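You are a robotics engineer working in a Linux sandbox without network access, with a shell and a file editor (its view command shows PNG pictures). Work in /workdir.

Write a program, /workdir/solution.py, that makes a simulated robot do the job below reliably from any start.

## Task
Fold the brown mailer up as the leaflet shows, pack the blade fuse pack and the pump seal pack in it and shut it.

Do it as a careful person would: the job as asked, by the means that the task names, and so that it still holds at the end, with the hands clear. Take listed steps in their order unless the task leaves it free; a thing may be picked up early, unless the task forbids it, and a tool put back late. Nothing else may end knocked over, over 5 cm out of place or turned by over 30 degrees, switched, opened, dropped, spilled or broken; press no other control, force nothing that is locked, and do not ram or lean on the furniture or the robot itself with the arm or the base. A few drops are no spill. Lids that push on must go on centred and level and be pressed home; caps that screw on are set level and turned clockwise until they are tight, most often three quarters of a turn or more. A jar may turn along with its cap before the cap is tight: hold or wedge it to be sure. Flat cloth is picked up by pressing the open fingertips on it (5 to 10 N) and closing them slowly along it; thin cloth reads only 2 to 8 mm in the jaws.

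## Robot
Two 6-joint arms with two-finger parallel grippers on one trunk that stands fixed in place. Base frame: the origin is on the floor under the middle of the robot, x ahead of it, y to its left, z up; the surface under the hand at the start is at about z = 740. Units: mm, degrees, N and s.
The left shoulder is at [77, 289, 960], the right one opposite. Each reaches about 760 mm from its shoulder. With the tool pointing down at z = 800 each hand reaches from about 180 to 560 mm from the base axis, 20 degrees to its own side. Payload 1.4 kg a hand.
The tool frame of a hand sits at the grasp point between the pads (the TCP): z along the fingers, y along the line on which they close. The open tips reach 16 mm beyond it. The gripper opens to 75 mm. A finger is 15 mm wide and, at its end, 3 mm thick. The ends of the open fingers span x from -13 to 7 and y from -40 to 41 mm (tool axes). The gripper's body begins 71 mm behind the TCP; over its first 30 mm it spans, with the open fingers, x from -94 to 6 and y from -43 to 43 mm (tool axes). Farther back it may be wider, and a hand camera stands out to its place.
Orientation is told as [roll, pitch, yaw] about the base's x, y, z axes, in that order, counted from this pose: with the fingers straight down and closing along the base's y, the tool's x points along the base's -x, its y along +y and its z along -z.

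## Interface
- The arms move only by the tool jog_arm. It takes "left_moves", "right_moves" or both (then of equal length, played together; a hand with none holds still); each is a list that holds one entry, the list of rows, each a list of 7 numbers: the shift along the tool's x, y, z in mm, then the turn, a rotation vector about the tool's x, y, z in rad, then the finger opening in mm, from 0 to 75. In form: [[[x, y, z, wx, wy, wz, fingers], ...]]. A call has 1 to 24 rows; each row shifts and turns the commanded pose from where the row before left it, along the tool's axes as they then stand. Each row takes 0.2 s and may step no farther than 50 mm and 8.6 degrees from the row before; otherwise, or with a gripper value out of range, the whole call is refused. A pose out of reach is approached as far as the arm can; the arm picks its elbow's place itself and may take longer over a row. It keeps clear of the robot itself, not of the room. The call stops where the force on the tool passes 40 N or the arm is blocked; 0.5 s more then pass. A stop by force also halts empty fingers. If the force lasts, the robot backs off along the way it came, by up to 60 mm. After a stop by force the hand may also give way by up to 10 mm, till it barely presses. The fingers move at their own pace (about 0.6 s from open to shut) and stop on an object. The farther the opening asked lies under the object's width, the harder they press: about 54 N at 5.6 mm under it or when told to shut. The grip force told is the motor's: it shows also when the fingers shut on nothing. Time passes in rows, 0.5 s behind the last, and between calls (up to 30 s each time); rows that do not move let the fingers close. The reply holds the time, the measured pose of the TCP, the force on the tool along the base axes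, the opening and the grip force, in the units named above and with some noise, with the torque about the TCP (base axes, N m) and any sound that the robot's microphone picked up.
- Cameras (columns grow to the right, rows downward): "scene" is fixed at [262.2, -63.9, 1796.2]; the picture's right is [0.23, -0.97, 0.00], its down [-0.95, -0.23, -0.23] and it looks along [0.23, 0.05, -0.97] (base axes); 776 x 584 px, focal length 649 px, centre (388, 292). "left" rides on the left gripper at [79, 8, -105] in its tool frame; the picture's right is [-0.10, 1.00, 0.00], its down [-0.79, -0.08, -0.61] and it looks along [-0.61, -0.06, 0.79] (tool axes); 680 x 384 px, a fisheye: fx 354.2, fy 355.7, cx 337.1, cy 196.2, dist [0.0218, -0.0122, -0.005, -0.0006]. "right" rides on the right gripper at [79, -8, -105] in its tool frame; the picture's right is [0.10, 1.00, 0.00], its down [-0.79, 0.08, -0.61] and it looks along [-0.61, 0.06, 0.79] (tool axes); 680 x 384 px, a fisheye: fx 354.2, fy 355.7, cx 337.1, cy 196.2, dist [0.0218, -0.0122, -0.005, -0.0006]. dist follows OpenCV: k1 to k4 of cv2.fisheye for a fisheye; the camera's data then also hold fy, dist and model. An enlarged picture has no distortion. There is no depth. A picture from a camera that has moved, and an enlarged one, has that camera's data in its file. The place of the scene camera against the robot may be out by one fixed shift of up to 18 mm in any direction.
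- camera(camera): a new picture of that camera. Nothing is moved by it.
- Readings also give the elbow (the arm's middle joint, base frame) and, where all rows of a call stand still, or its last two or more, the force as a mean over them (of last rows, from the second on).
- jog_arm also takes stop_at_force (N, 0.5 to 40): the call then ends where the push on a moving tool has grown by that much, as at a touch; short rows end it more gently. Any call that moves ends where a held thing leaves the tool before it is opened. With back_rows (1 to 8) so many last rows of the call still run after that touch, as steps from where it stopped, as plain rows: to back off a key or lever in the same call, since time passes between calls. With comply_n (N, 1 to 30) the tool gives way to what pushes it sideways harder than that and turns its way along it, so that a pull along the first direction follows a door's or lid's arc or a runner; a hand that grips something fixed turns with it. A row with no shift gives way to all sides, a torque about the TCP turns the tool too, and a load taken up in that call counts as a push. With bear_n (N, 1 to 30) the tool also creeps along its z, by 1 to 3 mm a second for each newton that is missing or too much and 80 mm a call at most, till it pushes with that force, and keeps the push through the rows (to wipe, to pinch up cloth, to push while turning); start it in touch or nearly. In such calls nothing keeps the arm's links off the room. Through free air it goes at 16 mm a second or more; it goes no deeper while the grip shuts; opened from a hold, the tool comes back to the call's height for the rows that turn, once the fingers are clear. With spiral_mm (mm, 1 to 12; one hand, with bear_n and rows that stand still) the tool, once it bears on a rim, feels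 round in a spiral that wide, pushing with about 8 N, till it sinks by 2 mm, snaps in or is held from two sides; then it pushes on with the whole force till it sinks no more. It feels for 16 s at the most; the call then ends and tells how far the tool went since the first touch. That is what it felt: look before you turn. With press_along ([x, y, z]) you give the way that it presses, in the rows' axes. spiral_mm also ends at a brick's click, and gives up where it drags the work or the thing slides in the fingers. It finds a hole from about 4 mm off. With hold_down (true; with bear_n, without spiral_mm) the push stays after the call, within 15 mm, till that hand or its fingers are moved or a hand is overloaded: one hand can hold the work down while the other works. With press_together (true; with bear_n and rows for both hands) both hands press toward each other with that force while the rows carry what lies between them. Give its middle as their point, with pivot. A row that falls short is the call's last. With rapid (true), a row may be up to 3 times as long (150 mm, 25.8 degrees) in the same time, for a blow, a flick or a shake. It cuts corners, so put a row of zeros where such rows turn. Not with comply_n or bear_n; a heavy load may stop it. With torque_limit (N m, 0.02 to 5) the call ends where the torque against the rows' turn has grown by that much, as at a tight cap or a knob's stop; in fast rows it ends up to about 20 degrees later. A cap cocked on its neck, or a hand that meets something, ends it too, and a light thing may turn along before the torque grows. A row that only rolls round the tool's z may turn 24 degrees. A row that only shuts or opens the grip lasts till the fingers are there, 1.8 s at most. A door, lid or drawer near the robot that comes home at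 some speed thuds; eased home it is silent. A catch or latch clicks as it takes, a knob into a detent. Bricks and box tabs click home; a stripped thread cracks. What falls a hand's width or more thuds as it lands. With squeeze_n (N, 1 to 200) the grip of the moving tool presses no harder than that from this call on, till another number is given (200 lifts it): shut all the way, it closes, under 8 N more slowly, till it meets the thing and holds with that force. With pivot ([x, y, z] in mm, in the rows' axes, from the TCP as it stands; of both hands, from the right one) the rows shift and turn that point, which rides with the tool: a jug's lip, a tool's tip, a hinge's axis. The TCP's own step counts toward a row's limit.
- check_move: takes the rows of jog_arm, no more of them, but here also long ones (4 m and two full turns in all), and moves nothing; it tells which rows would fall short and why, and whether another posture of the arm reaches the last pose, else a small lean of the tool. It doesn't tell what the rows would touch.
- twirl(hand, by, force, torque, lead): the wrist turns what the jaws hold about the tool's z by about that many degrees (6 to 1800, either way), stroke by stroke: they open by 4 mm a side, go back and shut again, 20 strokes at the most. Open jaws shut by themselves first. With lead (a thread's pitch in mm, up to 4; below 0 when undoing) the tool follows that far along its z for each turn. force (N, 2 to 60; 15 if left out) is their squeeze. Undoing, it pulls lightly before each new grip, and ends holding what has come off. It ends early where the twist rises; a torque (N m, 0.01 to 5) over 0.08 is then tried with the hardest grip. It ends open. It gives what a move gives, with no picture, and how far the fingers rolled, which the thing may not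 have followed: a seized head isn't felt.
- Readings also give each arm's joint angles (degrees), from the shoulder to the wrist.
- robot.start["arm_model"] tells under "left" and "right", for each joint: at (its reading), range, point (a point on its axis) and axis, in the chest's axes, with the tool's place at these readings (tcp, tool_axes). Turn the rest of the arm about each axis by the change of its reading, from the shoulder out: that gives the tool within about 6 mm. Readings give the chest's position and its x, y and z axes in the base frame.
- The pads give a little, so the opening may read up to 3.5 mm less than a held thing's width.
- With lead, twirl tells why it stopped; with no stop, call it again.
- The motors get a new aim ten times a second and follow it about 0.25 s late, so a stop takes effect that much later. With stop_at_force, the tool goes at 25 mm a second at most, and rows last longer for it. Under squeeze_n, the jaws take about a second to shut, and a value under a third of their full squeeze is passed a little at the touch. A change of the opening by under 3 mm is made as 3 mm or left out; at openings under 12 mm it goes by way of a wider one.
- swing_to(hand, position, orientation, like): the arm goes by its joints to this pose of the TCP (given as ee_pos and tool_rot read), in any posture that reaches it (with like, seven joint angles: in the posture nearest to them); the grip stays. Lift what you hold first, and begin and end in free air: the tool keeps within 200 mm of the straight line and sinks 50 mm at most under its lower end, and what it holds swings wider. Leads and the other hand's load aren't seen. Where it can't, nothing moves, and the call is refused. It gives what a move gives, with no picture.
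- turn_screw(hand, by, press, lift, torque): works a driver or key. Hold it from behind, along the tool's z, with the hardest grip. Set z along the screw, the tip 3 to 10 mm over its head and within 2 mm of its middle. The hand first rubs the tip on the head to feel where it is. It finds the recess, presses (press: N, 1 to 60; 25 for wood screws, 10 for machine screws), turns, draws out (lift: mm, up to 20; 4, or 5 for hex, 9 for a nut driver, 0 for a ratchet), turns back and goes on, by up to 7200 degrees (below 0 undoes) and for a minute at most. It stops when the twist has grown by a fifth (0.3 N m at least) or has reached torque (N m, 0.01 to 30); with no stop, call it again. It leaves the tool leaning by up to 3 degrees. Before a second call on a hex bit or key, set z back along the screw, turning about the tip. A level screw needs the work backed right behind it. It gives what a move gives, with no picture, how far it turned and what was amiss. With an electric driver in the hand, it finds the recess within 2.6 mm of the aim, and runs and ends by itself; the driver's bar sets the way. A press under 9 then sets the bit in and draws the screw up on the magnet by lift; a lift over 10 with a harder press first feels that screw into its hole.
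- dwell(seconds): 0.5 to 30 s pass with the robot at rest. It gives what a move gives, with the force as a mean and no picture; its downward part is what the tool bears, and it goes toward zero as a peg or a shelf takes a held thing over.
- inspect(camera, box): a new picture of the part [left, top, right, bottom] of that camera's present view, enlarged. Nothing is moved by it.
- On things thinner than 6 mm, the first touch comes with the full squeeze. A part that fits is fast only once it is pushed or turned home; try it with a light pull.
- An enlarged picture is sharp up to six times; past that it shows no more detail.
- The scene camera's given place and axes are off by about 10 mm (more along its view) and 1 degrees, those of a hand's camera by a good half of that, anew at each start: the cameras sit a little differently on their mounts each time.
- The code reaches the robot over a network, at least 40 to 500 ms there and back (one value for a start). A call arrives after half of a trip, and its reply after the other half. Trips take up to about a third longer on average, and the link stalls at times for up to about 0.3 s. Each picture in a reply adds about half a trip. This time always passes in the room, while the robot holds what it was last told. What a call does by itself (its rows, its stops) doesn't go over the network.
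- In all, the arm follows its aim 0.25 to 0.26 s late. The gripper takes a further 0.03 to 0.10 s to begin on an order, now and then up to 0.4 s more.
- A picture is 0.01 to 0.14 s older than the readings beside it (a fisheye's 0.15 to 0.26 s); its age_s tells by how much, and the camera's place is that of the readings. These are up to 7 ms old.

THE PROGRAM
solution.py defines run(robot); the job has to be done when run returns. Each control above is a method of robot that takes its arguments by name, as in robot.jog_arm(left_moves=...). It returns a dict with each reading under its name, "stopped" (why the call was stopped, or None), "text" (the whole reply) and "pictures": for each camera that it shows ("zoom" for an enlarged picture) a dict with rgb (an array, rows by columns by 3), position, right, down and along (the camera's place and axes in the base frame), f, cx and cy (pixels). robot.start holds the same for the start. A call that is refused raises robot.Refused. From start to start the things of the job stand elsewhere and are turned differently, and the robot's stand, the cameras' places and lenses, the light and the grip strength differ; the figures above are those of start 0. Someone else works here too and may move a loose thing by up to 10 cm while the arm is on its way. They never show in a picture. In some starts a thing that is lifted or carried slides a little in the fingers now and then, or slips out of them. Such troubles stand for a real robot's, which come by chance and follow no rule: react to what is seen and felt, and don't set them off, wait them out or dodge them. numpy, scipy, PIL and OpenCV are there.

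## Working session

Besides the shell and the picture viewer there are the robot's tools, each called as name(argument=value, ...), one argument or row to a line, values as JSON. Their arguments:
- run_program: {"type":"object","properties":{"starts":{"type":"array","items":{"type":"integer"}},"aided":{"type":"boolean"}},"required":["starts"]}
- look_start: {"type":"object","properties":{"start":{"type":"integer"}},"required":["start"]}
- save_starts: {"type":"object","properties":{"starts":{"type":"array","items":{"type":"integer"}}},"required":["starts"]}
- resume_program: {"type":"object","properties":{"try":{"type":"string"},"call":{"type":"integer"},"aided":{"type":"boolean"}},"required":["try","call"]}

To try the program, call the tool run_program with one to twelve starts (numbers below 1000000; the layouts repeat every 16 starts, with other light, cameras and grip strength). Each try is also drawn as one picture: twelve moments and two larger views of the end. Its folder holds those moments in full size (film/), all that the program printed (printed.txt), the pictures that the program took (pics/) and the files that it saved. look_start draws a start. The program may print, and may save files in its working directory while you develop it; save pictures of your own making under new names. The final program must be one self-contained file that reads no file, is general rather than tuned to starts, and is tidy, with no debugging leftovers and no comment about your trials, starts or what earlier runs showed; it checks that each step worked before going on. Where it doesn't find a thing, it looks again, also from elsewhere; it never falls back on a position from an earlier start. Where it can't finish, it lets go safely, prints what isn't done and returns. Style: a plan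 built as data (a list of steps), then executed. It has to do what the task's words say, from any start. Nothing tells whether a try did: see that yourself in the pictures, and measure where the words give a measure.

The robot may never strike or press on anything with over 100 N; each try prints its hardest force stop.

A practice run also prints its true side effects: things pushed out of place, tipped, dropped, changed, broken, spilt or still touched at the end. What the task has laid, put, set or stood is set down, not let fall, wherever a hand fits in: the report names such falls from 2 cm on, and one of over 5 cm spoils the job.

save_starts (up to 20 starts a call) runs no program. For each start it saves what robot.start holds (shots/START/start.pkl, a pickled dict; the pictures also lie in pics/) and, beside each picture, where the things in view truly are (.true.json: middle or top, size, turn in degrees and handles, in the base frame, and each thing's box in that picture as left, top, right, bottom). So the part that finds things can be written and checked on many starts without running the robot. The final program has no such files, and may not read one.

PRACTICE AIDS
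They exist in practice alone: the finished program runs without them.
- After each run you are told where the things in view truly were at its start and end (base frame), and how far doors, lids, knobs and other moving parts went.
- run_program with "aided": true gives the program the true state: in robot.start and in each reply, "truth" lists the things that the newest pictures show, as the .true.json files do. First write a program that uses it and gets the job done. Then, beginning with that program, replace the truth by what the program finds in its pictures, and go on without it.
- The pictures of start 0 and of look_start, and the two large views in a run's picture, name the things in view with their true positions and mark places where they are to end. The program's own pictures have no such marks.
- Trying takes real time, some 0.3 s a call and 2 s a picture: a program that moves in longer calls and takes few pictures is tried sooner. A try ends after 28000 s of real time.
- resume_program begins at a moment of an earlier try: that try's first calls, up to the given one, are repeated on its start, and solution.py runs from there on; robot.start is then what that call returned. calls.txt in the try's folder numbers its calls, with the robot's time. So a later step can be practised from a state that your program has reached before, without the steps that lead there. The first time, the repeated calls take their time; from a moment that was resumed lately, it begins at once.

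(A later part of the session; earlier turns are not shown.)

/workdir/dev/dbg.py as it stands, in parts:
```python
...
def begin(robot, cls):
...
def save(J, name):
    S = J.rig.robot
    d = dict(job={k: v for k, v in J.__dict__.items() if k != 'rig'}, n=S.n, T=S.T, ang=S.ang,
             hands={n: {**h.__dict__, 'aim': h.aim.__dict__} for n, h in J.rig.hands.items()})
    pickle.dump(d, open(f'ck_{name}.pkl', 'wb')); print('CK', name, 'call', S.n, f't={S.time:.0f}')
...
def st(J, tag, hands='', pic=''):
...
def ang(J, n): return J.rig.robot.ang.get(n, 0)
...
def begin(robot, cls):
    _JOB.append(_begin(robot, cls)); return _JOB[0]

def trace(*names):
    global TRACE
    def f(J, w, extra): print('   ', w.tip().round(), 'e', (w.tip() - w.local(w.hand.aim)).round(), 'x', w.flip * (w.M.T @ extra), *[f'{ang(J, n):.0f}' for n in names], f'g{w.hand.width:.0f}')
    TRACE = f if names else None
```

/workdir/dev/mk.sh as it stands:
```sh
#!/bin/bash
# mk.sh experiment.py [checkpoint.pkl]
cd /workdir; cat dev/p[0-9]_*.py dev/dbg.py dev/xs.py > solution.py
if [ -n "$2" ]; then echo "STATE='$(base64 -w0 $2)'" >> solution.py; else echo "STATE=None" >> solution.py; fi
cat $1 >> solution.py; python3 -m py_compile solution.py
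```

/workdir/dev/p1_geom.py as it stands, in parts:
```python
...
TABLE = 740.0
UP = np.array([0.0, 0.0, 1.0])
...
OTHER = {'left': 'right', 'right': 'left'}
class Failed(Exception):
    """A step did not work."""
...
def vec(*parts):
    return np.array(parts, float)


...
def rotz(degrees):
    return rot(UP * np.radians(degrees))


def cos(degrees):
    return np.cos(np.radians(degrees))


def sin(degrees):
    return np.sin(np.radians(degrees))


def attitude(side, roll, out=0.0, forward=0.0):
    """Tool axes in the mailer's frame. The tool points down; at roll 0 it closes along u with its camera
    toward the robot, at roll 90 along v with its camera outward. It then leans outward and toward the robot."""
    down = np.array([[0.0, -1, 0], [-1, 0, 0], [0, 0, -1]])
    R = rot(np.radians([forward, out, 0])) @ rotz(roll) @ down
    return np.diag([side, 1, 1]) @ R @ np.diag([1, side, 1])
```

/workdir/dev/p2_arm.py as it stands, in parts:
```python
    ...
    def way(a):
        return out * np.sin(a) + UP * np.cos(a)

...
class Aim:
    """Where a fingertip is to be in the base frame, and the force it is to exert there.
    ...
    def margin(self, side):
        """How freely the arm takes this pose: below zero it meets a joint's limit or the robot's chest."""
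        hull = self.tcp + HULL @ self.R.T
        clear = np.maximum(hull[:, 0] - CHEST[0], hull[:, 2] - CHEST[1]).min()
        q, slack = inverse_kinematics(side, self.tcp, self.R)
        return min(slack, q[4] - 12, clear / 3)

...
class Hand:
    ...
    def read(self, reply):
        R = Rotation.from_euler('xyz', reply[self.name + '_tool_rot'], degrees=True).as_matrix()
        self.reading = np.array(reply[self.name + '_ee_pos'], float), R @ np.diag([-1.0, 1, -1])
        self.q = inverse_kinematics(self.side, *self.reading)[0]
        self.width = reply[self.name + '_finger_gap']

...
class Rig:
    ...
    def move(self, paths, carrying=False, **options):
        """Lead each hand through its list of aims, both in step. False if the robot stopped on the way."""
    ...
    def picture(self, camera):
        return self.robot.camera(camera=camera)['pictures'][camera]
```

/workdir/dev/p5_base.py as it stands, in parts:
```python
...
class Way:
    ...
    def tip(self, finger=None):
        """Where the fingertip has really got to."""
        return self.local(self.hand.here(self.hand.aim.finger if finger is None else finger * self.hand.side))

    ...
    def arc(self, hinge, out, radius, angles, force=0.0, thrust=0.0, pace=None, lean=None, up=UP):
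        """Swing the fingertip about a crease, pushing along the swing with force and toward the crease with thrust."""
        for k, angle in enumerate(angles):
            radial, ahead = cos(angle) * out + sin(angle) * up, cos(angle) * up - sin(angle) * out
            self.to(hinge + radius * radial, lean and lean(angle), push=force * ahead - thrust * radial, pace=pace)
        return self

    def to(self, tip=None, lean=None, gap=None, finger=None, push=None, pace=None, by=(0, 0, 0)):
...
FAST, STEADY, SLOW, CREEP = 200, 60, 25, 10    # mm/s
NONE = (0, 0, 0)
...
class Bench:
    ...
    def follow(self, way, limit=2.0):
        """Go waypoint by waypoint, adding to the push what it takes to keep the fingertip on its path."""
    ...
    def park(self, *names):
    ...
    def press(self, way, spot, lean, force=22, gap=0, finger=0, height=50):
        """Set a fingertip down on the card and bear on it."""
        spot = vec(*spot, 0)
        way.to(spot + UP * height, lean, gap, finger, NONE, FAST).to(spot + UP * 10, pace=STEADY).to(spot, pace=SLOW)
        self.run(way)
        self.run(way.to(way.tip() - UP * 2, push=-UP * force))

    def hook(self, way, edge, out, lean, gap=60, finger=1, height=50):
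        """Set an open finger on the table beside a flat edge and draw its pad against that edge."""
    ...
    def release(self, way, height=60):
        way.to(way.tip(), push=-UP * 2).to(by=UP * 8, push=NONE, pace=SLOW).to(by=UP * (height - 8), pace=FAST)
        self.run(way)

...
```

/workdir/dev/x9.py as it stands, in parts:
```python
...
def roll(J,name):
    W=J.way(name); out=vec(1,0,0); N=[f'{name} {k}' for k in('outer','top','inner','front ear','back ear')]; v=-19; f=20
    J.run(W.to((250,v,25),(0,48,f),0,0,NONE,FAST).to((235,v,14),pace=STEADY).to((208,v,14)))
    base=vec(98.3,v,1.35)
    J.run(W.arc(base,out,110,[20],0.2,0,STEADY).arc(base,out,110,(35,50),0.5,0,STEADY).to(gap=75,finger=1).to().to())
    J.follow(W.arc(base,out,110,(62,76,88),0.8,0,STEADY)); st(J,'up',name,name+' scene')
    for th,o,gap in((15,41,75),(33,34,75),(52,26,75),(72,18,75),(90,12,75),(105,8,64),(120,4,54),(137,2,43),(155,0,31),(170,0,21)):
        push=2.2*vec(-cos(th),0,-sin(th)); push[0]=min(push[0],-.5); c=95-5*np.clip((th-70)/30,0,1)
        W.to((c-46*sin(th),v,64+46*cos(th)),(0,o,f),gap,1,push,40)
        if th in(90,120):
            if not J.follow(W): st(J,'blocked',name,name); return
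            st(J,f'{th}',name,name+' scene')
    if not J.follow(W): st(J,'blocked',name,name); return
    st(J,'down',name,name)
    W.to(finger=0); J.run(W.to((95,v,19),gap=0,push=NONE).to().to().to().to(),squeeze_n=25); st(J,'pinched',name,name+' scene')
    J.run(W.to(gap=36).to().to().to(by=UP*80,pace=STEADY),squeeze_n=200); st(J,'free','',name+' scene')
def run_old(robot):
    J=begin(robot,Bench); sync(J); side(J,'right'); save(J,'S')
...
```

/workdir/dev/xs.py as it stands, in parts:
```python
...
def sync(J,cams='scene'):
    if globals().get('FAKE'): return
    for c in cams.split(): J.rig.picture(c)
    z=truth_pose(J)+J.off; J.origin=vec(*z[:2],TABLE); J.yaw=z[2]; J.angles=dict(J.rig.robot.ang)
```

View /tmp/m.png

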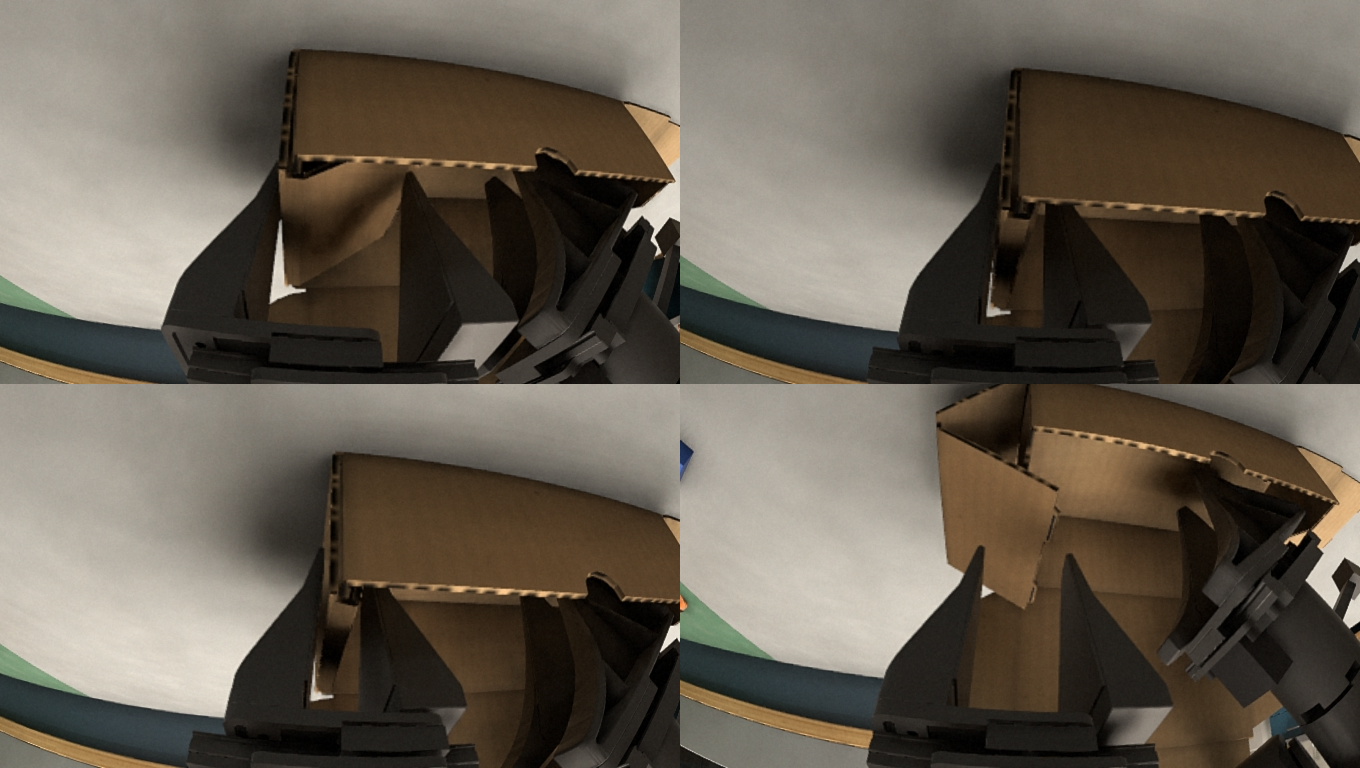

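```bash
cd /workdir
python3 - <<'E'
s=open('dev/x9.py').read()
a=s.index("    for th,o,gap in((15,41,75)"); b=s.index("def run_old")
s=s[:a]+'''    for th,o,gap,r in((15,41,75,46),(33,34,75,46),(52,26,75,46),(72,18,75,46),(90,12,75,46),(105,8,64,46),(120,4,54,47),(137,2,45,50),(152,0,36,53)):
        push=2.2*vec(-cos(th),0,-sin(th)); push[0]=min(push[0],-.5); c=95-5*np.clip((th-70)/30,0,1)
        W.to((c-r*sin(th),v,64+r*cos(th)),(0,o,f),gap,1,push,40)
    if not J.follow(W): st(J,'blocked',name,name); return
    st(J,'152',name,name); save(J,'D'); seat(J,name)
def seat(J,name):
    W=J.way(name); H=J.way(OTHER[name]); v=-19; both=name+' '+OTHER[name]; J.rig.heard=''
    J.run(W.to((76,v,11),push=(2,0,-4),pace=SLOW)); st(J,'low',both,name)
    for F,u in ((4,84),(6,90),(8,91),(10,91)):
        J.run(W.to((u,v,14+F/2),push=(F,0,0.7*F)),H.to(push=(F-2,0,-24))); st(J,f'push {F}',both,name)
        if W.tip()[0]>88.5: break
    J.run(W.to((91,v,W.tip()[2]-4),push=(4,0,-5)),H.to(push=(2,0,-24))); st(J,'down',both,name)
    print('click' in J.rig.heard)
    J.run(W.to(W.tip(),push=NONE),H.to(push=(0,0,-24))); J.run(W.to(by=(-6,0,0)).to(by=UP*80,pace=STEADY)); st(J,'free',both,name+' scene')
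def run(robot):
    J=begin(robot,Bench); sync(J); trace(); roll(J,'right'); save(J,'S')
'''
open('dev/x9.py','w').write(s)
E
dev/mk.sh dev/x9.py runs/041_start14/ck_R.pkl && python3 dev/fake.py 14 | grep '!!'
```

```text
(no output)
```

resume_program(
  try="041_start14",
  call=253,
  aided=true,
)

```text
start 14: the program ran to its end; ended at 638 s after 30 calls; force stops 0; side effects: spares box is still touched; picture: runs/043_start14/film.png
truly, at the start (base frame, mm): brown mailer middle [311.0, -129.0, 741.0], turned -95.0 degrees; blade fuse pack middle [353.0, 301.0, 749.0], turned 80.0 degrees; brown mailer inside top [315.0, -129.0, 743.0], turned -95.0 degrees; pump seal pack middle [346.0, -446.0, 749.0], turned -57.0 degrees; brown mailer right wall top middle [297.0, -293.0, 741.0], turned to 0.0 degrees (shut 90.0, open 0.0); brown mailer right outer wall middle [300.0, -258.0, 741.0], turned to -0.0 degrees (shut 90.0, open 0.0); brown mailer right inner wall middle [295.0, -327.0, 741.0], turned to 0.0 degrees (shut 90.0, open 0.0); brown mailer right front ear middle [215.0, -241.0, 741.0], turned to -0.0 degrees (shut 90.0, open 0.0); brown mailer right back ear middle [387.0, -255.0, 741.0], turned to 0.0 degrees (shut 90.0, open 0.0); brown mailer front wall middle [224.0, -121.0, 741.0], turned to 0.0 degrees (shut 90.0, open 0.0); brown mailer back wall middle [399.0, -136.0, 741.0], turned to -0.0 degrees (shut 90.0, open 0.0); brown mailer right lid wing middle [476.0, -253.0, 741.0], turned to 0.0 degrees (shut 90.0, open 0.0); brown mailer lid middle [485.0, -143.0, 741.0], turned to -0.0 degrees (shut 90.0, open 0.0); brown mailer left front ear middle [235.0, -2.0, 741.0], turned to -0.0 degrees (shut 90.0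, open 0.0); brown mailer left outer wall middle [322.0, 1.0, 741.0], turned to -0.0 degrees (shut 90.0, open 0.0); brown mailer left back ear middle [407.0, -16.0, 741.0], turned to 0.0 degrees (shut 90.0, open 0.0)
truly, at the end (base frame, mm): brown mailer middle [365.0, -24.0, 741.0], turned -92.0 degrees; blade fuse pack middle [353.0, 301.0, 749.0], turned 80.0 degrees; brown mailer inside top [369.0, -24.0, 743.0], turned -92.0 degrees; pump seal pack middle [346.0, -446.0, 749.0], turned -57.0 degrees; brown mailer right inner wall middle [361.0, -132.0, 812.0], turned to 49.5 degrees (shut 90.0, open 0.0); brown mailer left front ear middle [334.0, 72.0, 774.0], turned to 91.9 degrees (shut 90.0, open 0.0); brown mailer back wall middle [426.0, -26.0, 773.0], turned to 82.8 degrees (shut 90.0, open 0.0); brown mailer front wall middle [306.0, -22.0, 773.0], turned to 84.6 degrees (shut 90.0, open 0.0); brown mailer left back ear middle [404.0, 74.0, 775.0], turned to 81.8 degrees (shut 90.0, open 0.0); brown mailer right wall top middle [361.0, -160.0, 794.0], turned to 50.3 degrees (shut 90.0, open 0.0); brown mailer right front ear middle [328.0, -118.0, 774.0], turned to 88.8 degrees (shut 90.0, open 0.0); brown mailer right outer wall middle [361.0, -142.0, 766.0], turned to 51.5 degrees (shut 90.0, open 0.0); brown mailer right lid wing middle [426.0, -136.0, 859.0], turned to 1.4 degrees (shut 90.0, open 0.0); brown mailer right back ear middle [397.0, -120.0, 775.0], turned to 88.5 degrees (shut 90.0, open 0.0); brown mailer left outer wall middle [370.0, 106.0, 742.0], turned to 0.0 degrees (shut 90.0, open 0.0); brown mailer lid middle [430.0, -26.0, 859.0], turned to 6.4 degrees (shut 90.0, open 0.0)
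truly, parts that move: brown mailer right wall top turns from 90 (shut) to 0 (open) degrees: 0 at the start, 0 to 89.8 on the way, 50.3 at the end; brown mailer right outer wall turns from 90 (shut) to 0 (open) degrees: -0 at the start, -0 to 90.4 on the way, 51.5 at the end; brown mailer right inner wall turns from 90 (shut) to 0 (open) degrees: 0 at the start, 0 to 90.8 on the way, 49.5 at the end; brown mailer right front ear turns from 90 (shut) to 0 (open) degrees: -0 at the start, -0 to 90.2 on the way, 88.8 at the end; brown mailer right back ear turns from 90 (shut) to 0 (open) degrees: 0 at the start, 0 to 90.3 on the way, 88.5 at the end; brown mailer front wall turns from 90 (shut) to 0 (open) degrees: 0 at the start, 0 to 84.6 on the way, 84.6 at the end; brown mailer back wall turns from 90 (shut) to 0 (open) degrees: -0 at the start, -0 to 84.2 on the way, 82.8 at the end; brown mailer right lid wing turns from 90 (shut) to 0 (open) degrees: 0 at the start, 0 to 1.4 on the way, 1.4 at the end
#261 up | F=85 B=81 lid=7 eFL=92 eBL=82 eFR=89 eBR=89 oR=87 tR=5 iR=4 | M 365 -23 -92 | r[102.4 -20.7 113.1] e[ 0.2 -1.7  1.8] f[-2.3  1.3 -0.9] g75
  !! roll:856 hands 14  wp0 R finger L finger
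#271 152 | B=84 oR=90 tR=89 iR=64 | M 365 -23 -92 | r[ 64.6 -17.7  18.6] e[-0.6  1.3  1.4] f[-0.3  0.6 -2.5] g35
CK D call 271 t=624
#273 low | iR=73 | M 365 -23 -92 | r[ 73.7 -19.6   7.8] e[-2.3 -0.6 -3.2] f[ 3.3 -0.9  0.2] g35 l[31.5 -3.7  3.5] e[ 4.4 -6.4 -3.7] f[ -1.1   0.9 -23.4] g32
#275 push 4 | tR=85 iR=81 | M 365 -23 -92 | r[ 80.6 -19.4  18.5] e[-3.4 -0.4  2.5] f[4.3 0.8 0.6] g35 l[32.8 -6.6 -1.6] e[ 5.6 -9.4 -8.8] f[  2.    0.2 -22.2] g32
  >>#276 stopped in row 2 (left hand): the arm was blocked (hand on something outside); the commanded pose is now the measured one
#277 push 6 | tR=78 iR=91 | M 365 -23 -92 | r[100.3 -18.9  19.2] e[0. 0. 0.] f[ 0.2  0.1 -1.5] g35 l[26.3  1.5  9.4] e[0. 0. 0.] f[-0.  -0.6  2.6] g32
  >>#278 stopped in row 7 (left hand): the arm was blocked (hand on something outside); the commanded pose is now the measured one
#279 down | tR=81 iR=87 | M 365 -24 -92 | r[ 97.7 -18.8  13.5] e[0. 0. 0.] f[-0.4  0.4 -0.9] g35 l[25.8  1.2  9.4] e[0. 0. 0.] f[-0.  -0.6  2.5] g32
False
#283 free | oR=52 tR=50 iR=50 | M 365 -24 -92 | r[ 91.  -17.7  94.6] e[-0.8  1.1  1.1] f[-0.   0.  -0.6] g35 l[32.4 -7.3 -1.6] e[  6.6  -8.5 -11. ] f[  1.   -0.8 -20.6] g32
CK S call 283 t=637
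```

```bash
cd /workdir; python3 - <<'E'
s=open('dev/x9.py').read()
a=s.index("def seat(J,name)")
s=s[:a]+'''def seat(J,name):
    W=J.way(name); H=J.way(OTHER[name]); v=-19; both=name+' '+OTHER[name]; J.rig.heard=''
    J.run(W.to((76,v,11),push=(2,0,-3),pace=SLOW)); st(J,'low',both,name)
    for F,u in ((4,84),(5,88),(6,90),(7.5,91),(9,91),(11,91)):
        J.run(W.to((u,v,12+F/2),push=(F,0,0.7*F))); st(J,f'push {F}',both,name)
        if W.tip(1)[0]>89.5 and ang(J,name+' top')+ang(J,name+' inner')>177: break
    J.run(W.to((91,v,W.tip()[2]-4),push=(4,0,-5))); st(J,'down',both,name)
    print('click' in J.rig.heard)
    J.run(W.to(W.tip(),push=NONE)); J.run(W.to(by=(-6,0,0)).to(by=UP*80,pace=STEADY)); st(J,'free',both,name+' scene')
def run(robot):
    J=begin(robot,Bench); seat(J,'right'); save(J,'S')
'''
open('dev/x9.py','w').write(s)
E
dev/mk.sh dev/x9.py runs/043_start14/ck_D.pkl && python3 dev/fake.py 14 | grep '!!'
```

```text
(no output)
```

resume_program(
  try="043_start14",
  call=271,
  aided=true,
)

```text
start 14: the program ran to its end; ended at 639 s after 16 calls; force stops 0; side effects: spares box is still touched; picture: runs/044_start14/film.png
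truly, at the start (base frame, mm): brown mailer middle [311.0, -129.0, 741.0], turned -95.0 degrees; blade fuse pack middle [353.0, 301.0, 749.0], turned 80.0 degrees; brown mailer inside top [315.0, -129.0, 743.0], turned -95.0 degrees; pump seal pack middle [346.0, -446.0, 749.0], turned -57.0 degrees; brown mailer right wall top middle [297.0, -293.0, 741.0], turned to 0.0 degrees (shut 90.0, open 0.0); brown mailer right outer wall middle [300.0, -258.0, 741.0], turned to -0.0 degrees (shut 90.0, open 0.0); brown mailer right inner wall middle [295.0, -327.0, 741.0], turned to 0.0 degrees (shut 90.0, open 0.0); brown mailer right front ear middle [215.0, -241.0, 741.0], turned to -0.0 degrees (shut 90.0, open 0.0); brown mailer right back ear middle [387.0, -255.0, 741.0], turned to 0.0 degrees (shut 90.0, open 0.0); brown mailer front wall middle [224.0, -121.0, 741.0], turned to 0.0 degrees (shut 90.0, open 0.0); brown mailer back wall middle [399.0, -136.0, 741.0], turned to -0.0 degrees (shut 90.0, open 0.0); brown mailer right lid wing middle [476.0, -253.0, 741.0], turned to 0.0 degrees (shut 90.0, open 0.0); brown mailer lid middle [485.0, -143.0, 741.0], turned to -0.0 degrees (shut 90.0, open 0.0); brown mailer left front ear middle [235.0, -2.0, 741.0], turned to -0.0 degrees (shut 90.0, open 0.0); brown mailer left outer wall middle [322.0, 1.0, 741.0], turned to -0.0 degrees (shut 90.0, open 0.0); brown mailer left back ear middle [407.0, -16.0, 741.0], turned to 0.0 degrees (shut 90.0, open 0.0)
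truly, at the end (base frame, mm): brown mailer middle [365.0, -24.0, 741.0], turned -92.0 degrees; blade fuse pack middle [353.0, 301.0, 749.0], turned 80.0 degrees; brown mailer inside top [369.0, -24.0, 743.0], turned -92.0 degrees; pump seal pack middle [346.0, -446.0, 749.0], turned -57.0 degrees; brown mailer right wall top middle [362.0, -119.0, 806.0], turned to 69.4 degrees (shut 90.0, open 0.0); brown mailer left front ear middle [334.0, 72.0, 774.0], turned to 91.9 degrees (shut 90.0, open 0.0); brown mailer back wall middle [425.0, -26.0, 773.0], turned to 84.1 degrees (shut 90.0, open 0.0); brown mailer front wall middle [306.0, -22.0, 773.0], turned to 84.6 degrees (shut 90.0, open 0.0); brown mailer left back ear middle [404.0, 74.0, 774.0], turned to 81.8 degrees (shut 90.0, open 0.0); brown mailer right front ear middle [328.0, -117.0, 774.0], turned to 89.5 degrees (shut 90.0, open 0.0); brown mailer right inner wall middle [362.0, -115.0, 776.0], turned to 108.9 degrees (shut 90.0, open 0.0); brown mailer right outer wall middle [362.0, -122.0, 773.0], turned to 89.8 degrees (shut 90.0, open 0.0); brown mailer right lid wing middle [423.0, -136.0, 859.0], turned to 1.4 degrees (shut 90.0, open 0.0); brown mailer right back ear middle [397.0, -120.0, 774.0], turned to 89.5 degrees (shut 90.0, open 0.0); brown mailer left outer wall middle [370.0, 106.0, 742.0], turned to 0.0 degrees (shut 90.0, open 0.0); brown mailer lid middle [428.0, -26.0, 859.0], turned to 6.3 degrees (shut 90.0, open 0.0)
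truly, parts that move: brown mailer right wall top turns from 90 (shut) to 0 (open) degrees: 0 at the start, 0 to 89.8 on the way, 69.4 at the end; brown mailer right outer wall turns from 90 (shut) to 0 (open) degrees: -0 at the start, -0 to 90.4 on the way, 89.8 at the end; brown mailer right inner wall turns from 90 (shut) to 0 (open) degrees: 0 at the start, 0 to 109 on the way, 108.9 at the end; brown mailer right front ear turns from 90 (shut) to 0 (open) degrees: -0 at the start, -0 to 90.2 on the way, 89.5 at the end; brown mailer right back ear turns from 90 (shut) to 0 (open) degrees: 0 at the start, 0 to 90.3 on the way, 89.5 at the end; brown mailer front wall turns from 90 (shut) to 0 (open) degrees: 0 at the start, 0 to 84.6 on the way, 84.6 at the end; brown mailer back wall turns from 90 (shut) to 0 (open) degrees: -0 at the start, -0 to 84.1 on the way, 84.1 at the end; brown mailer right lid wing turns from 90 (shut) to 0 (open) degrees: 0 at the start, 0 to 1.4 on the way, 1.4 at the end
#273 low | F=85 B=84 lid=6 eFL=92 eBL=82 eFR=90 eBR=90 oR=90 tR=90 iR=73 | M 365 -23 -92 | r[ 73.8 -19.2   8.9] e[-2.2 -0.2 -2.1] f[ 2.9 -0.5 -0.4] g35 l[31.3 -3.7  3.3] e[ 4.2 -6.5 -3.9] f[ -0.9   0.8 -23. ] g32
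#275 push 4 | tR=87 iR=78 | M 365 -23 -92 | r[ 78.9 -17.6  16.9] e[-5.1  1.4  2.9] f[4.7 0.1 2.1] g35 l[31.3 -3.7  3.3] e[ 4.2 -6.5 -3.9] f[ -0.9   0.8 -23. ] g32
#277 push 5 | tR=80 iR=88 | M 365 -23 -92 | r[ 83.7 -18.4  18.1] e[-4.3  0.6  3.6] f[5.3 0.6 1.3] g35 l[31.3 -3.7  3.3] e[ 4.2 -6.5 -3.9] f[ -0.9   0.8 -23. ] g32
#279 push 6 |  | M 365 -23 -92 | r[ 84.6 -18.6  17.6] e[-5.4  0.4  2.6] f[6.6 0.5 2.7] g36 l[31.3 -3.7  3.3] e[ 4.2 -6.5 -3.9] f[ -0.9   0.8 -23. ] g32
#281 push 7.5 | tR=70 iR=108 | M 365 -24 -92 | r[ 90.9 -18.3  18.7] e[-0.1  0.7  2.9] f[7.  0.8 1.8] g36 l[31.3 -3.9  3.3] e[ 4.1 -6.7 -3.9] f[ -1.    0.9 -23.3] g32
#283 down |  | M 365 -24 -92 | r[ 92.9 -20.3  11.1] e[ 1.9 -1.3 -3.6] f[ 4.4 -0.6 -2.1] g35 l[31.3 -3.8  3.3] e[ 4.1 -6.6 -3.9] f[ -0.9   0.8 -23. ] g32
False
#287 free |  | M 365 -24 -92 | r[ 84.9 -17.8  93.6] e[-2.   2.5  2.5] f[ 0.2 -0.1 -0.6] g35 l[31.4 -3.9  3.2] e[ 4.2 -6.7 -4. ] f[ -1.    0.9 -23.2] g32
CK S call 287 t=638
```

```bash
cd /workdir; python3 - <<'E'
s=open('dev/x9.py').read()
a=s.index("def seat(J,name)")
s=s[:a]+'''def seat(J,name):
    W=J.way(name); H=J.way(OTHER[name]); v=-19; both=name; J.rig.heard=''
    J.run(W.to((76,v,11),push=(2,0,-3),pace=SLOW)); st(J,'low',both,name)
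    for F,u in ((5,88),(7.5,91),(9,91),(11,91)):
        J.run(W.to((u,v,12+F/2),(0,-3,20),push=(F,0,0.7*F))); st(J,f'push {F}',both,name)
        if W.tip(1)[0]>89.5 and ang(J,name+' top')+ang(J,name+' inner')>177: break
    J.run(W.to(W.tip(),(0,0,20),push=(2,0,0)).to(gap=9.5).to(finger=0).to(gap=0,push=NONE).to().to().to().to(),squeeze_n=20); st(J,'pinched',both,name)
    J.run(W.to(gap=24).to().to().to(),squeeze_n=200); st(J,'open',both,name)
    print('click' in J.rig.heard)
    J.run(W.to(by=UP*80,pace=STEADY)); st(J,'free',both,name+' scene')
    J.run(W.to((94.5,-5,85),(80,12,8),50,0,pace=FAST)); J.run(W.to(by=UP*-19,pace=SLOW)); st(J,'touch',both,name)
    for F in (8,15,25):
        J.run(W.to(push=(0,0,-F))); st(J,f'press {F}',both,name)
    J.release(W); st(J,'free',both,name+' scene')
def run(robot):
    J=begin(robot,Bench); seat(J,'right'); save(J,'S')
'''
open('dev/x9.py','w').write(s)
E
dev/mk.sh dev/x9.py runs/043_start14/ck_D.pkl && python3 dev/fake.py 14 | grep '!!'
```

```text
(no output)
```

resume_program(
  try="043_start14",
  call=271,
  aided=true,
)

```text
start 14: the program ran to its end; ended at 655 s after 27 calls; force stops 0; side effects: spares box is still touched; spares box flap is still touched; picture: runs/045_start14/film.png
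truly, at the start (base frame, mm): brown mailer middle [311.0, -129.0, 741.0], turned -95.0 degrees; blade fuse pack middle [353.0, 301.0, 749.0], turned 80.0 degrees; brown mailer inside top [315.0, -129.0, 743.0], turned -95.0 degrees; pump seal pack middle [346.0, -446.0, 749.0], turned -57.0 degrees; brown mailer right wall top middle [297.0, -293.0, 741.0], turned to 0.0 degrees (shut 90.0, open 0.0); brown mailer right outer wall middle [300.0, -258.0, 741.0], turned to -0.0 degrees (shut 90.0, open 0.0); brown mailer right inner wall middle [295.0, -327.0, 741.0], turned to 0.0 degrees (shut 90.0, open 0.0); brown mailer right front ear middle [215.0, -241.0, 741.0], turned to -0.0 degrees (shut 90.0, open 0.0); brown mailer right back ear middle [387.0, -255.0, 741.0], turned to 0.0 degrees (shut 90.0, open 0.0); brown mailer front wall middle [224.0, -121.0, 741.0], turned to 0.0 degrees (shut 90.0, open 0.0); brown mailer back wall middle [399.0, -136.0, 741.0], turned to -0.0 degrees (shut 90.0, open 0.0); brown mailer right lid wing middle [476.0, -253.0, 741.0], turned to 0.0 degrees (shut 90.0, open 0.0); brown mailer lid middle [485.0, -143.0, 741.0], turned to -0.0 degrees (shut 90.0, open 0.0); brown mailer left front ear middle [235.0, -2.0, 741.0], turned to -0.0 degrees (shut 90.0, open 0.0); brown mailer left outer wall middle [322.0, 1.0, 741.0], turned to -0.0 degrees (shut 90.0, open 0.0); brown mailer left back ear middle [407.0, -16.0, 741.0], turned to 0.0 degrees (shut 90.0, open 0.0)
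truly, at the end (base frame, mm): brown mailer middle [365.0, -24.0, 741.0], turned -92.0 degrees; blade fuse pack middle [353.0, 301.0, 749.0], turned 80.0 degrees; brown mailer inside top [369.0, -24.0, 743.0], turned -92.0 degrees; pump seal pack middle [346.0, -446.0, 749.0], turned -57.0 degrees; brown mailer left front ear middle [336.0, 72.0, 773.0], turned to 91.9 degrees (shut 90.0, open 0.0); brown mailer back wall middle [424.0, -26.0, 773.0], turned to 85.8 degrees (shut 90.0, open 0.0); brown mailer front wall middle [307.0, -22.0, 773.0], turned to 87.9 degrees (shut 90.0, open 0.0); brown mailer left back ear middle [402.0, 74.0, 773.0], turned to 81.8 degrees (shut 90.0, open 0.0); brown mailer right wall top middle [362.0, -119.0, 805.0], turned to 90.0 degrees (shut 90.0, open 0.0); brown mailer right lid wing middle [422.0, -136.0, 860.0], turned to 1.4 degrees (shut 90.0, open 0.0); brown mailer left outer wall middle [370.0, 106.0, 742.0], turned to 0.0 degrees (shut 90.0, open 0.0); brown mailer right outer wall middle [362.0, -122.0, 773.0], turned to 89.5 degrees (shut 90.0, open 0.0); brown mailer right inner wall middle [362.0, -115.0, 774.0], turned to 89.4 degrees (shut 90.0, open 0.0); brown mailer lid middle [426.0, -26.0, 859.0], turned to 3.9 degrees (shut 90.0, open 0.0); brown mailer left wall top middle [371.0, 141.0, 742.0], turned to -0.2 degrees (shut 90.0, open 0.0); brown mailer left lid wing middle [430.0, 84.0, 860.0], turned to 0.1 degrees (shut 90.0, open 0.0)
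truly, parts that move: brown mailer right wall top turns from 90 (shut) to 0 (open) degrees: 0 at the start, 0 to 91.1 on the way, 90 at the end; brown mailer right outer wall turns from 90 (shut) to 0 (open) degrees: -0 at the start, -0 to 90.4 on the way, 89.5 at the end; brown mailer right inner wall turns from 90 (shut) to 0 (open) degrees: 0 at the start, 0 to 109.6 on the way, 89.4 at the end; brown mailer right front ear turns from 90 (shut) to 0 (open) degrees: -0 at the start, -0 to 89.7 on the way, 89.5 at the end; brown mailer right back ear turns from 90 (shut) to 0 (open) degrees: 0 at the start, 0 to 89.5 on the way, 89.5 at the end; brown mailer front wall turns from 90 (shut) to 0 (open) degrees: 0 at the start, 0 to 87.9 on the way, 87.9 at the end; brown mailer back wall turns from 90 (shut) to 0 (open) degrees: -0 at the start, -0 to 85.8 on the way, 85.8 at the end; brown mailer right lid wing turns from 90 (shut) to 0 (open) degrees: 0 at the start, 0 to 1.4 on the way, 1.4 at the end
#273 low | F=85 B=84 lid=6 eFL=92 eBL=82 eFR=90 oR=90 tR=90 iR=73 | M 365 -23 -92 | r[ 74.1 -19.1   9. ] e[-1.9 -0.1 -2. ] f[ 2.9 -0.5 -0.5] g35
#275 push 5 | tR=86 iR=80 | M 365 -23 -92 | r[ 81.1 -18.2  18.2] e[-6.9  0.8  3.7] f[5.5 1.3 0. ] g35
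#277 push 7.5 | tR=74 iR=98 | M 365 -23 -92 | r[ 88.1 -18.1  19.7] e[-2.9  0.9  4. ] f[7.8 0.6 2.7] g36
#279 push 9 | tR=70 iR=110 | M 365 -24 -92 | r[ 93.3 -17.8  20.8] e[2.3 1.2 4.3] f[8.1 0.7 2.5] g36
#281 pinched | tR=78 iR=102 | M 365 -24 -92 | r[ 95.6 -15.1  23.8] e[-2.5  2.8  3. ] f[-0.1  0.3 -2.1] g9
#283 open |  | M 365 -24 -92 | r[ 98.  -19.7  19.5] e[-0.1 -1.8 -1.3] f[0.2 0.  0.5] g24
False
#286 free |  | M 365 -24 -92 | r[ 96.  -16.4 104.1] e[-2.   1.4  3.3] f[ 0.   0.4 -1.5] g24
#289 touch | eBR=90 iR=101 | M 365 -24 -92 | r[96.  -7.7 71. ] e[ 1.5 -2.7  5. ] f[-0.8  1.6 -4.4] g50
  >>#290 heard: click, click
#291 press 8 | F=88 B=86 lid=4 tR=80 iR=99 | M 365 -24 -92 | r[96.  -8.7 69.5] e[ 1.5 -3.7  3.5] f[ -0.8   1.5 -11.6] g49
#293 press 15 | tR=82 iR=97 | M 365 -24 -92 | r[95.4 -9.4 68. ] e[ 0.9 -4.4  2. ] f[ -0.6   1.4 -17.5] g49
#295 press 25 | tR=91 iR=89 | M 365 -24 -92 | r[ 97.7 -14.6  61.4] e[ 3.2 -9.6 -4.6] f[ -0.3   0.7 -24.3] g49
#298 free |  | M 365 -24 -92 | r[ 94.8  -8.2 126.8] e[-2.9  6.4  5.3] f[ 0.  -0.5 -1.6] g50
CK S call 298 t=654
```

```bash
cd /workdir
cat > dev/x10.py <<'E'
def side(J,name):
    W=J.way(name); out=vec(1,0,0)
    J.run(W.to((235,-6,90),(0,8,0),50,-1,NONE,FAST))
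    edge=vec(229.7,-6,0)
    p=J.hook(W,edge,out,(0,8,0),50,-1); c=vec(98.3,p[1],p[2]); r=p[0]-98.3
    for a in (0,1,2.5,6): J.run(W.arc(c,out,r,[a],0.04*a,3,15))
    st(J,'first',name); J.run(W.arc(c,out,r,[3],0,3).to(by=(9,0,0),push=NONE))
    p=J.hook(W,edge,out,(0,15,0),50,-1,height=10); c=vec(98.3,p[1],p[2]); r=p[0]-98.3
    for a in (0,1.5): J.run(W.arc(c,out,r,[a],0.04*a,3.5,15))
    J.run(W.arc(c,out,r,[3],0.1,3.5,15,lambda a:(0,42,0)))
    for a,d in((12,0),(24,3),(36,8),(48,13),(58,16)): W.arc(c,out,r-d,[a],0.85*min(1,a/22),3.5*(1-a/60),30)
    J.run(W); st(J,'58',name,name)
    J.run(W.arc(c,out,r-14,(45,33,22),0.2,0,STEADY).to(by=(36,0,-5),push=NONE)); st(J,'rest',name,name+' scene')
    if ang(J,name+' outer')<3 and not globals().get('FAKE'): raise Failed('hook')
    v=-19; f=20
    J.run(W.to((250,v,25),(0,48,f),0,0,NONE,FAST).to((235,v,14),pace=STEADY).to((208,v,14)))
    base=vec(98.3,v,1.35)
    J.run(W.arc(base,out,110,[20],0.2,0,STEADY).arc(base,out,110,(35,50),0.5,0,STEADY).to(gap=75,finger=1).to().to())
    J.follow(W.arc(base,out,110,(62,76,88),0.8,0,STEADY)); st(J,'up',name,name)
    for th,o,gap,r in((15,41,75,46),(33,34,75,46),(52,26,75,46),(72,18,75,46),(90,12,75,46),(105,8,64,46),(120,4,54,47),(137,2,45,50),(152,0,36,53)):
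        push=2.2*vec(-cos(th),0,-sin(th)); push[0]=min(push[0],-.5); c=95-5*np.clip((th-70)/30,0,1)
        W.to((c-r*sin(th),v,64+r*cos(th)),(0,o,f),gap,1,push,40)
    if not J.follow(W): raise Failed('roll')
    J.run(W.to((76,v,11),push=(2,0,-3),pace=SLOW)); st(J,'low',name,name); J.rig.heard=''
    for F,u in ((5,88),(7.5,91),(9,91),(11,91)):
        J.run(W.to((u,v,12+F/2),(0,-3,20),push=(F,0,0.7*F))); st(J,f'push {F}',name,name)
        if W.tip(1)[0]>91.5: break
    J.run(W.to(W.tip(),(0,0,20),push=(2,0,0)).to(gap=9.5).to(finger=0).to(gap=0,push=NONE).to().to().to().to(),squeeze_n=20); st(J,'pinched',name,name)
    J.run(W.to(gap=24).to().to().to(by=UP*80,pace=STEADY),squeeze_n=200)
    J.run(W.to((94.5,-5,85),(80,12,8),50,0,pace=FAST)); J.run(W.to(by=UP*-19,pace=SLOW))
    J.run(W.to(W.tip()-UP*2,push=(0,0,-26))); st(J,'press',name,name)
    J.release(W); st(J,'free',name,name+' scene')
def pack(J,name,thing,u):
    T=J.rig.robot.T[thing]; hand=J.rig.hands[name]; W=J.way(name); f=25
    c=vec(*T['centre'][:2],TABLE)+vec(*J.off[:2],0); print({k:T[k] for k in T if k in('size','yaw','centre')})
    opts=[Aim(c+UP*3,rotz(T['yaw']+k)@attitude(hand.side,0,0,f),75) for k in (90,-90)]
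    g=max(opts,key=lambda a:a.margin(hand.side)); print([round(a.margin(hand.side)) for a in opts])
    at=lambda h,gap,pace:Aim(g.tip+UP*h,g.R,gap,pace=pace)
    J.park(name); J.rig.move({name:[at(90,75,FAST)]*3}); J.rig.picture(name)
    J.rig.move({name:[at(20,75,STEADY),at(3,75,SLOW)]}); J.rig.move({name:[at(3,0,SLOW)]*6},squeeze_n=12); st(J,'grip',name,name)
    J.rig.move({name:[at(20,0,STEADY),at(100,0,FAST)]},carrying=True)
    J.run(W.to((190,-20,100),(0,0,f),pace=FAST).to((u,0,95)).to((u,0,40),pace=STEADY),carrying=True); st(J,'over',name,name)
    J.run(W.to((u,2,7),pace=SLOW),carrying=True); st(J,'down',name,name)
    J.run(W.to(gap=hand.width+12).to().to().to().to(by=(0,-15,40),pace=STEADY).to(by=(0,-10,60),pace=FAST),squeeze_n=200); st(J,'left',name,name); J.park(name)
def run(robot):
    J=begin(robot,Bench); J.release(J.way('left'),110); J.run(J.way('left').to((230,-6,120),(0,8,0),50,pace=FAST))
    J.press(J.way('right'),(25,8),(90,35,9),24,gap=32,height=100); sync(J); side(J,'left'); J.release(J.way('right'),110); J.park('left','right'); sync(J); save(J,'W')
    pack(J,'left','blade fuse pack',36); pack(J,'right','pump seal pack',36); sync(J); save(J,'P')
E
dev/mk.sh dev/x10.py runs/045_start14/ck_S.pkl && python3 dev/fake.py 14 | grep -v '^#'
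```

```text
  !! release:632 hands 1  wp2 R body L finger
  !! side:828 hands 11  wp0 R finger L finger
  !! release:632 hands 2 cmd wp2 R finger L finger
  !! run:852 hands 4 cmd wp0 R finger L body
CK W call 359 t=94
{'centre': [353.0, 301.0, 749.0], 'size': [80.0, 48.0, 18.0], 'yaw': 80.0}
[10, 30]
{'centre': [346.0, -446.0, 749.0], 'size': [70.0, 52.0, 19.0], 'yaw': -57.0}
[-38, 22]
CK P call 387 t=139
```

```bash
cd /workdir; python3 - <<'E'
s=open('dev/x10.py').read()
s=s.replace("J=begin(robot,Bench); J.release(","J=begin(robot,Bench); J.run(J.way('right').to((220,-10,130),pace=FAST)); J.release(").replace("side(J,'left'); J.release","side(J,'left'); J.run(J.way('left').to((220,-10,130),pace=FAST)); J.release")
open('dev/x10.py','w').write(s)
E
dev/mk.sh dev/x10.py runs/045_start14/ck_S.pkl && python3 dev/fake.py 14 | grep  '!!'
```

```text
  !! side:828 hands 11  wp0 R finger L finger
```

resume_program(
  try="045_start14",
  call=298,
  aided=true,
)

```text
start 14: the program ran to its end; ended at 816 s after 94 calls; force stops 0; side effects: blade fuse pack was let fall 4 cm into its place; picture: runs/046_start14/film.png
truly, at the start (base frame, mm): brown mailer middle [311.0, -129.0, 741.0], turned -95.0 degrees; blade fuse pack middle [353.0, 301.0, 749.0], turned 80.0 degrees; brown mailer inside top [315.0, -129.0, 743.0], turned -95.0 degrees; pump seal pack middle [346.0, -446.0, 749.0], turned -57.0 degrees; brown mailer right wall top middle [297.0, -293.0, 741.0], turned to 0.0 degrees (shut 90.0, open 0.0); brown mailer right outer wall middle [300.0, -258.0, 741.0], turned to -0.0 degrees (shut 90.0, open 0.0); brown mailer right inner wall middle [295.0, -327.0, 741.0], turned to 0.0 degrees (shut 90.0, open 0.0); brown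 mailer right front ear middle [215.0, -241.0, 741.0], turned to -0.0 degrees (shut 90.0, open 0.0); brown mailer right back ear middle [387.0, -255.0, 741.0], turned to 0.0 degrees (shut 90.0, open 0.0); brown mailer front wall middle [224.0, -121.0, 741.0], turned to 0.0 degrees (shut 90.0, open 0.0); brown mailer back wall middle [399.0, -136.0, 741.0], turned to -0.0 degrees (shut 90.0, open 0.0); brown mailer right lid wing middle [476.0, -253.0, 741.0], turned to 0.0 degrees (shut 90.0, open 0.0); brown mailer lid middle [485.0, -143.0, 741.0], turned to -0.0 degrees (shut 90.0, open 0.0); brown mailer left front ear middle [235.0, -2.0, 741.0], turned to -0.0 degrees (shut 90.0, open 0.0); brown mailer left outer wall middle [322.0, 1.0, 741.0], turned to -0.0 degrees (shut 90.0, open 0.0); brown mailer left back ear middle [407.0, -16.0, 741.0], turned to 0.0 degrees (shut 90.0, open 0.0)
truly, at the end (base frame, mm): brown mailer middle [373.0, -15.0, 741.0], turned -95.0 degrees; blade fuse pack middle [366.0, 299.0, 749.0], turned 79.0 degrees; brown mailer inside top [377.0, -15.0, 743.0], turned -95.0 degrees; pump seal pack middle [367.0, -49.0, 752.0], turned -5.0 degrees; brown mailer right lid wing middle [420.0, -130.0, 860.0], turned to 1.3 degrees (shut 90.0, open 0.0); brown mailer right wall top middle [364.0, -110.0, 805.0], turned to 89.9 degrees (shut 90.0, open 0.0); brown mailer left wall top middle [387.0, 131.0, 785.0], turned to 57.3 degrees (shut 90.0, open 0.0); brown mailer right outer wall middle [364.0, -113.0, 773.0], turned to 89.5 degrees (shut 90.0, open 0.0); brown mailer right front ear middle [332.0, -107.0, 772.0], turned to 89.5 degrees (shut 90.0, open 0.0); brown mailer left inner wall middle [385.0, 107.0, 810.0], turned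 to 40.3 degrees (shut 90.0, open 0.0); brown mailer right inner wall middle [365.0, -106.0, 774.0], turned to 89.4 degrees (shut 90.0, open 0.0); brown mailer left outer wall middle [385.0, 107.0, 762.0], turned to 39.9 degrees (shut 90.0, open 0.0); brown mailer left lid wing middle [441.0, 89.0, 860.0], turned to 0.1 degrees (shut 90.0, open 0.0); brown mailer left front ear middle [350.0, 83.0, 772.0], turned to 89.4 degrees (shut 90.0, open 0.0); brown mailer left back ear middle [415.0, 80.0, 773.0], turned to 82.2 degrees (shut 90.0, open 0.0); brown mailer tuck flap middle [428.0, -20.0, 942.0], turned to -0.4 degrees (shut 90.0, open 0.0)
truly, parts that move: brown mailer right wall top turns from 90 (shut) to 0 (open) degrees: 0 at the start, 0 to 91.1 on the way, 89.9 at the end; brown mailer right outer wall turns from 90 (shut) to 0 (open) degrees: -0 at the start, -0 to 90.4 on the way, 89.5 at the end; brown mailer right inner wall turns from 90 (shut) to 0 (open) degrees: 0 at the start, 0 to 109.6 on the way, 89.4 at the end; brown mailer right front ear turns from 90 (shut) to 0 (open) degrees: -0 at the start, -0 to 90 on the way, 89.5 at the end; brown mailer right back ear turns from 90 (shut) to 0 (open) degrees: 0 at the start, 0 to 89.5 on the way, 89.5 at the end; brown mailer front wall turns from 90 (shut) to 0 (open) degrees: 0 at the start, 0 to 88.1 on the way, 88.1 at the end; brown mailer back wall turns from 90 (shut) to 0 (open) degrees: -0 at the start, -0 to 87.5 on the way, 87.2 at the end; brown mailer right lid wing turns from 90 (shut) to 0 (open) degrees: 0 at the start, 0 to 1.4 on the way, 1.3 at the end
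#312 first | F=88 B=88 lid=2 eFL=92 eBL=82 oL=3 tL=2 eFR=90 oR=90 tR=90 iR=89 | M 372 -18 -94 | l[227.2  -4.7  12.1] e[ 1.  -0.4 -2.3] f[-3.1  0.1 -0.7] g50
#321 58 | eBL=85 oL=52 tL=9 iL=8 | M 372 -18 -94 | l[158.3  -0.8  96.7] e[0.6 2.4 0.9] f[-1.6 -0.2 -1.2] g50
#324 rest | oL=23 tL=1 iL=1 eBR=90 | M 372 -18 -94 | l[241.2  -1.6  37.6] e[ 1.2  1.6 -0.8] f[-0.9 -0.2 -1.6] g50
#330 up | eBL=89 oL=86 tL=5 iL=4 | M 372 -18 -94 | l[102.3 -20.5 111.8] e[ 0.1 -1.5  0.5] f[-2.1  0.7 -0.6] g75
#341 low | oL=90 tL=99 iL=61 | M 372 -18 -94 | l[ 71.2 -17.3  12.5] e[-4.8  1.7  1.5] f[ 2.8 -0.2 -2.8] g36
#343 push 5 | eFL=89 iL=63 | M 372 -18 -94 | l[ 75.7 -16.5  18. ] e[-12.3   2.5   3.5] f[6.6 1.1 0.5] g36
#345 push 7.5 |  | M 372 -18 -94 | l[ 78.9 -16.3  20.1] e[-12.1   2.7   4.3] f[9.5 0.3 3.8] g36
#347 push 9 | tL=96 iL=66 | M 372 -16 -94 | l[ 82.3 -15.4  23.8] e[-8.7  3.6  7.3] f[9.5 1.4 1. ] g36
#349 push 11 |  | M 372 -12 -95 | l[ 87.7 -13.4  27.9] e[-3.3  5.6 10.4] f[10.1  1.6 -0.3] g36
#351 pinched | tL=89 iL=74 | M 372 -12 -95 | l[ 93.8 -11.4  28.7] e[1.3 1.9 0.7] f[-0.5  0.3 -1.2] g21
#356 press | eBL=88 oL=34 tL=69 iL=56 | M 372 -13 -95 | l[ 96.3 -10.   56.6] e[ 1.4 -5.3 -7.3] f[ -0.1  -0.3 -23.1] g50
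#359 free | eBL=82 tL=57 iL=40 | M 372 -13 -95 | l[ 92.2  -1.3 121.2] e[-4.1  8.7  4.6] f[ 0.3 -0.7 -0.8] g50
CK W call 363 t=763
{'centre': [353.0, 301.0, 749.0], 'size': [80.0, 48.0, 18.0], 'yaw': 80.0}
[10, 30]
#369 grip | lid=4 oL=40 | M 372 -13 -95 | l[311.7 -51.8   5.2] e[ 0.9 -2.8 -0.8] f[-0.3  0.1  1.5] g47
  >>#370 stopped in row 4 (left hand): the held thing left the tool; the commanded pose is now the measured one
#372 over |  | M 373 -13 -95 | l[35.2 -5.8 38.3] e[-0.8 -5.8 -1.7] f[-0.   1.2 -1.7] g1
#374 down |  | M 373 -13 -95 | l[36.5 -0.8  7.1] e[ 0.5 -2.8  0.1] f[-0.1  0.4 -0.8] g1
#376 left |  | M 373 -15 -95 | l[ 29.  -16.3 115.3] e[-7.   6.7  8.3] f[ 0.4 -0.2 -2.2] g13
{'centre': [346.0, -446.0, 749.0], 'size': [70.0, 52.0, 19.0], 'yaw': -57.0}
[-38, 22]
#383 grip |  | M 373 -15 -95 | r[432.2  19.9   9. ] e[-1.2  3.4  3. ] f[ 0.8  0.3 -2. ] g51
#386 over |  | M 373 -15 -95 | r[34.3 -8.4 39.5] e[-1.7 -8.4 -0.5] f[-0.2  2.  -4.7] g51
#388 down |  | M 373 -15 -95 | r[35.8 -2.5 11.7] e[-0.2 -4.5  4.7] f[-0.6  1.8 -4.6] g51
#390 left |  | M 373 -15 -95 | r[ 26.1 -20.8 116.6] e[-9.9  2.2  9.6] f[ 0.4  0.8 -4.7] g63
CK P call 392 t=815
```

```bash
cd /workdir
python3 - <<'E'
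s=open('dev/x10.py').read()
a=s.index("    for th,o,gap,r in("); b=s.index("    J.run(W.to(gap=24)")
s=s[:a]+'''    for th,o,r in((15,41,46),(33,34,46),(52,26,47),(72,18,49),(90,12,50),(105,8,50),(120,0,49),(137,-10,47),(150,-18,45),(160,-22,44)):
        push=2.2*vec(-cos(th),0,-sin(th)); push[0]=min(push[0],-.5) if th<100 else push[0]; c=95-5*np.clip((th-70)/30,0,1)
        tip=vec(c-r*sin(th),v,64+r*cos(th)); gap=min(75,(101-tip[0])*cos(o)+(66-tip[2])*sin(max(0,-o))) if th>100 else 75
        W.to(tip,(0,o,f),gap,1,push,40)
    if not J.follow(W): raise Failed('roll')
    st(J,'low',name,name); J.rig.heard=''; save(J,'D'+name)
    J.run(W.to(finger=-1,push=NONE).to(by=(0,0,0),gap=24,pace=SLOW).to().to().to().to().to(),squeeze_n=30); st(J,'leaned pinch',name,name)
    J.run(W.to(gap=32).to((95,v,22),(0,0,f),20,0,pace=STEADY).to(gap=0).to().to().to().to(),squeeze_n=20); st(J,'pinched',name,name)
'''+s[b:]
s=s.replace("J.press(J.way('right'),(25,8),(90,35,9),24,gap=32,height=100)","J.press(J.way('right'),(45,-15),(0,10,22),24,height=100)")
s=s.replace("c+UP*3,","c,").replace("(u,2,7)","(u,8,6)").replace("(u,0,40)","(u,6,40)")
s=s.replace("    J.rig.move({name:[at(20,0,STEADY),at(100,0,FAST)]},carrying=True)\n","    if not J.rig.move({name:[at(20,0,STEADY),at(100,0,FAST)]},carrying=True):\n        J.rig.move({name:[at(100,75,FAST)]},squeeze_n=200); J.rig.picture(name); return pack(J,name,thing,u)\n")
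open('dev/x10.py','w').write(s)
E
dev/mk.sh dev/x10.py runs/045_start14/ck_S.pkl && python3 dev/fake.py 14 | grep  '!!'
```

```text
  !! press:619 right chest -15 cmd wp0 cam
```

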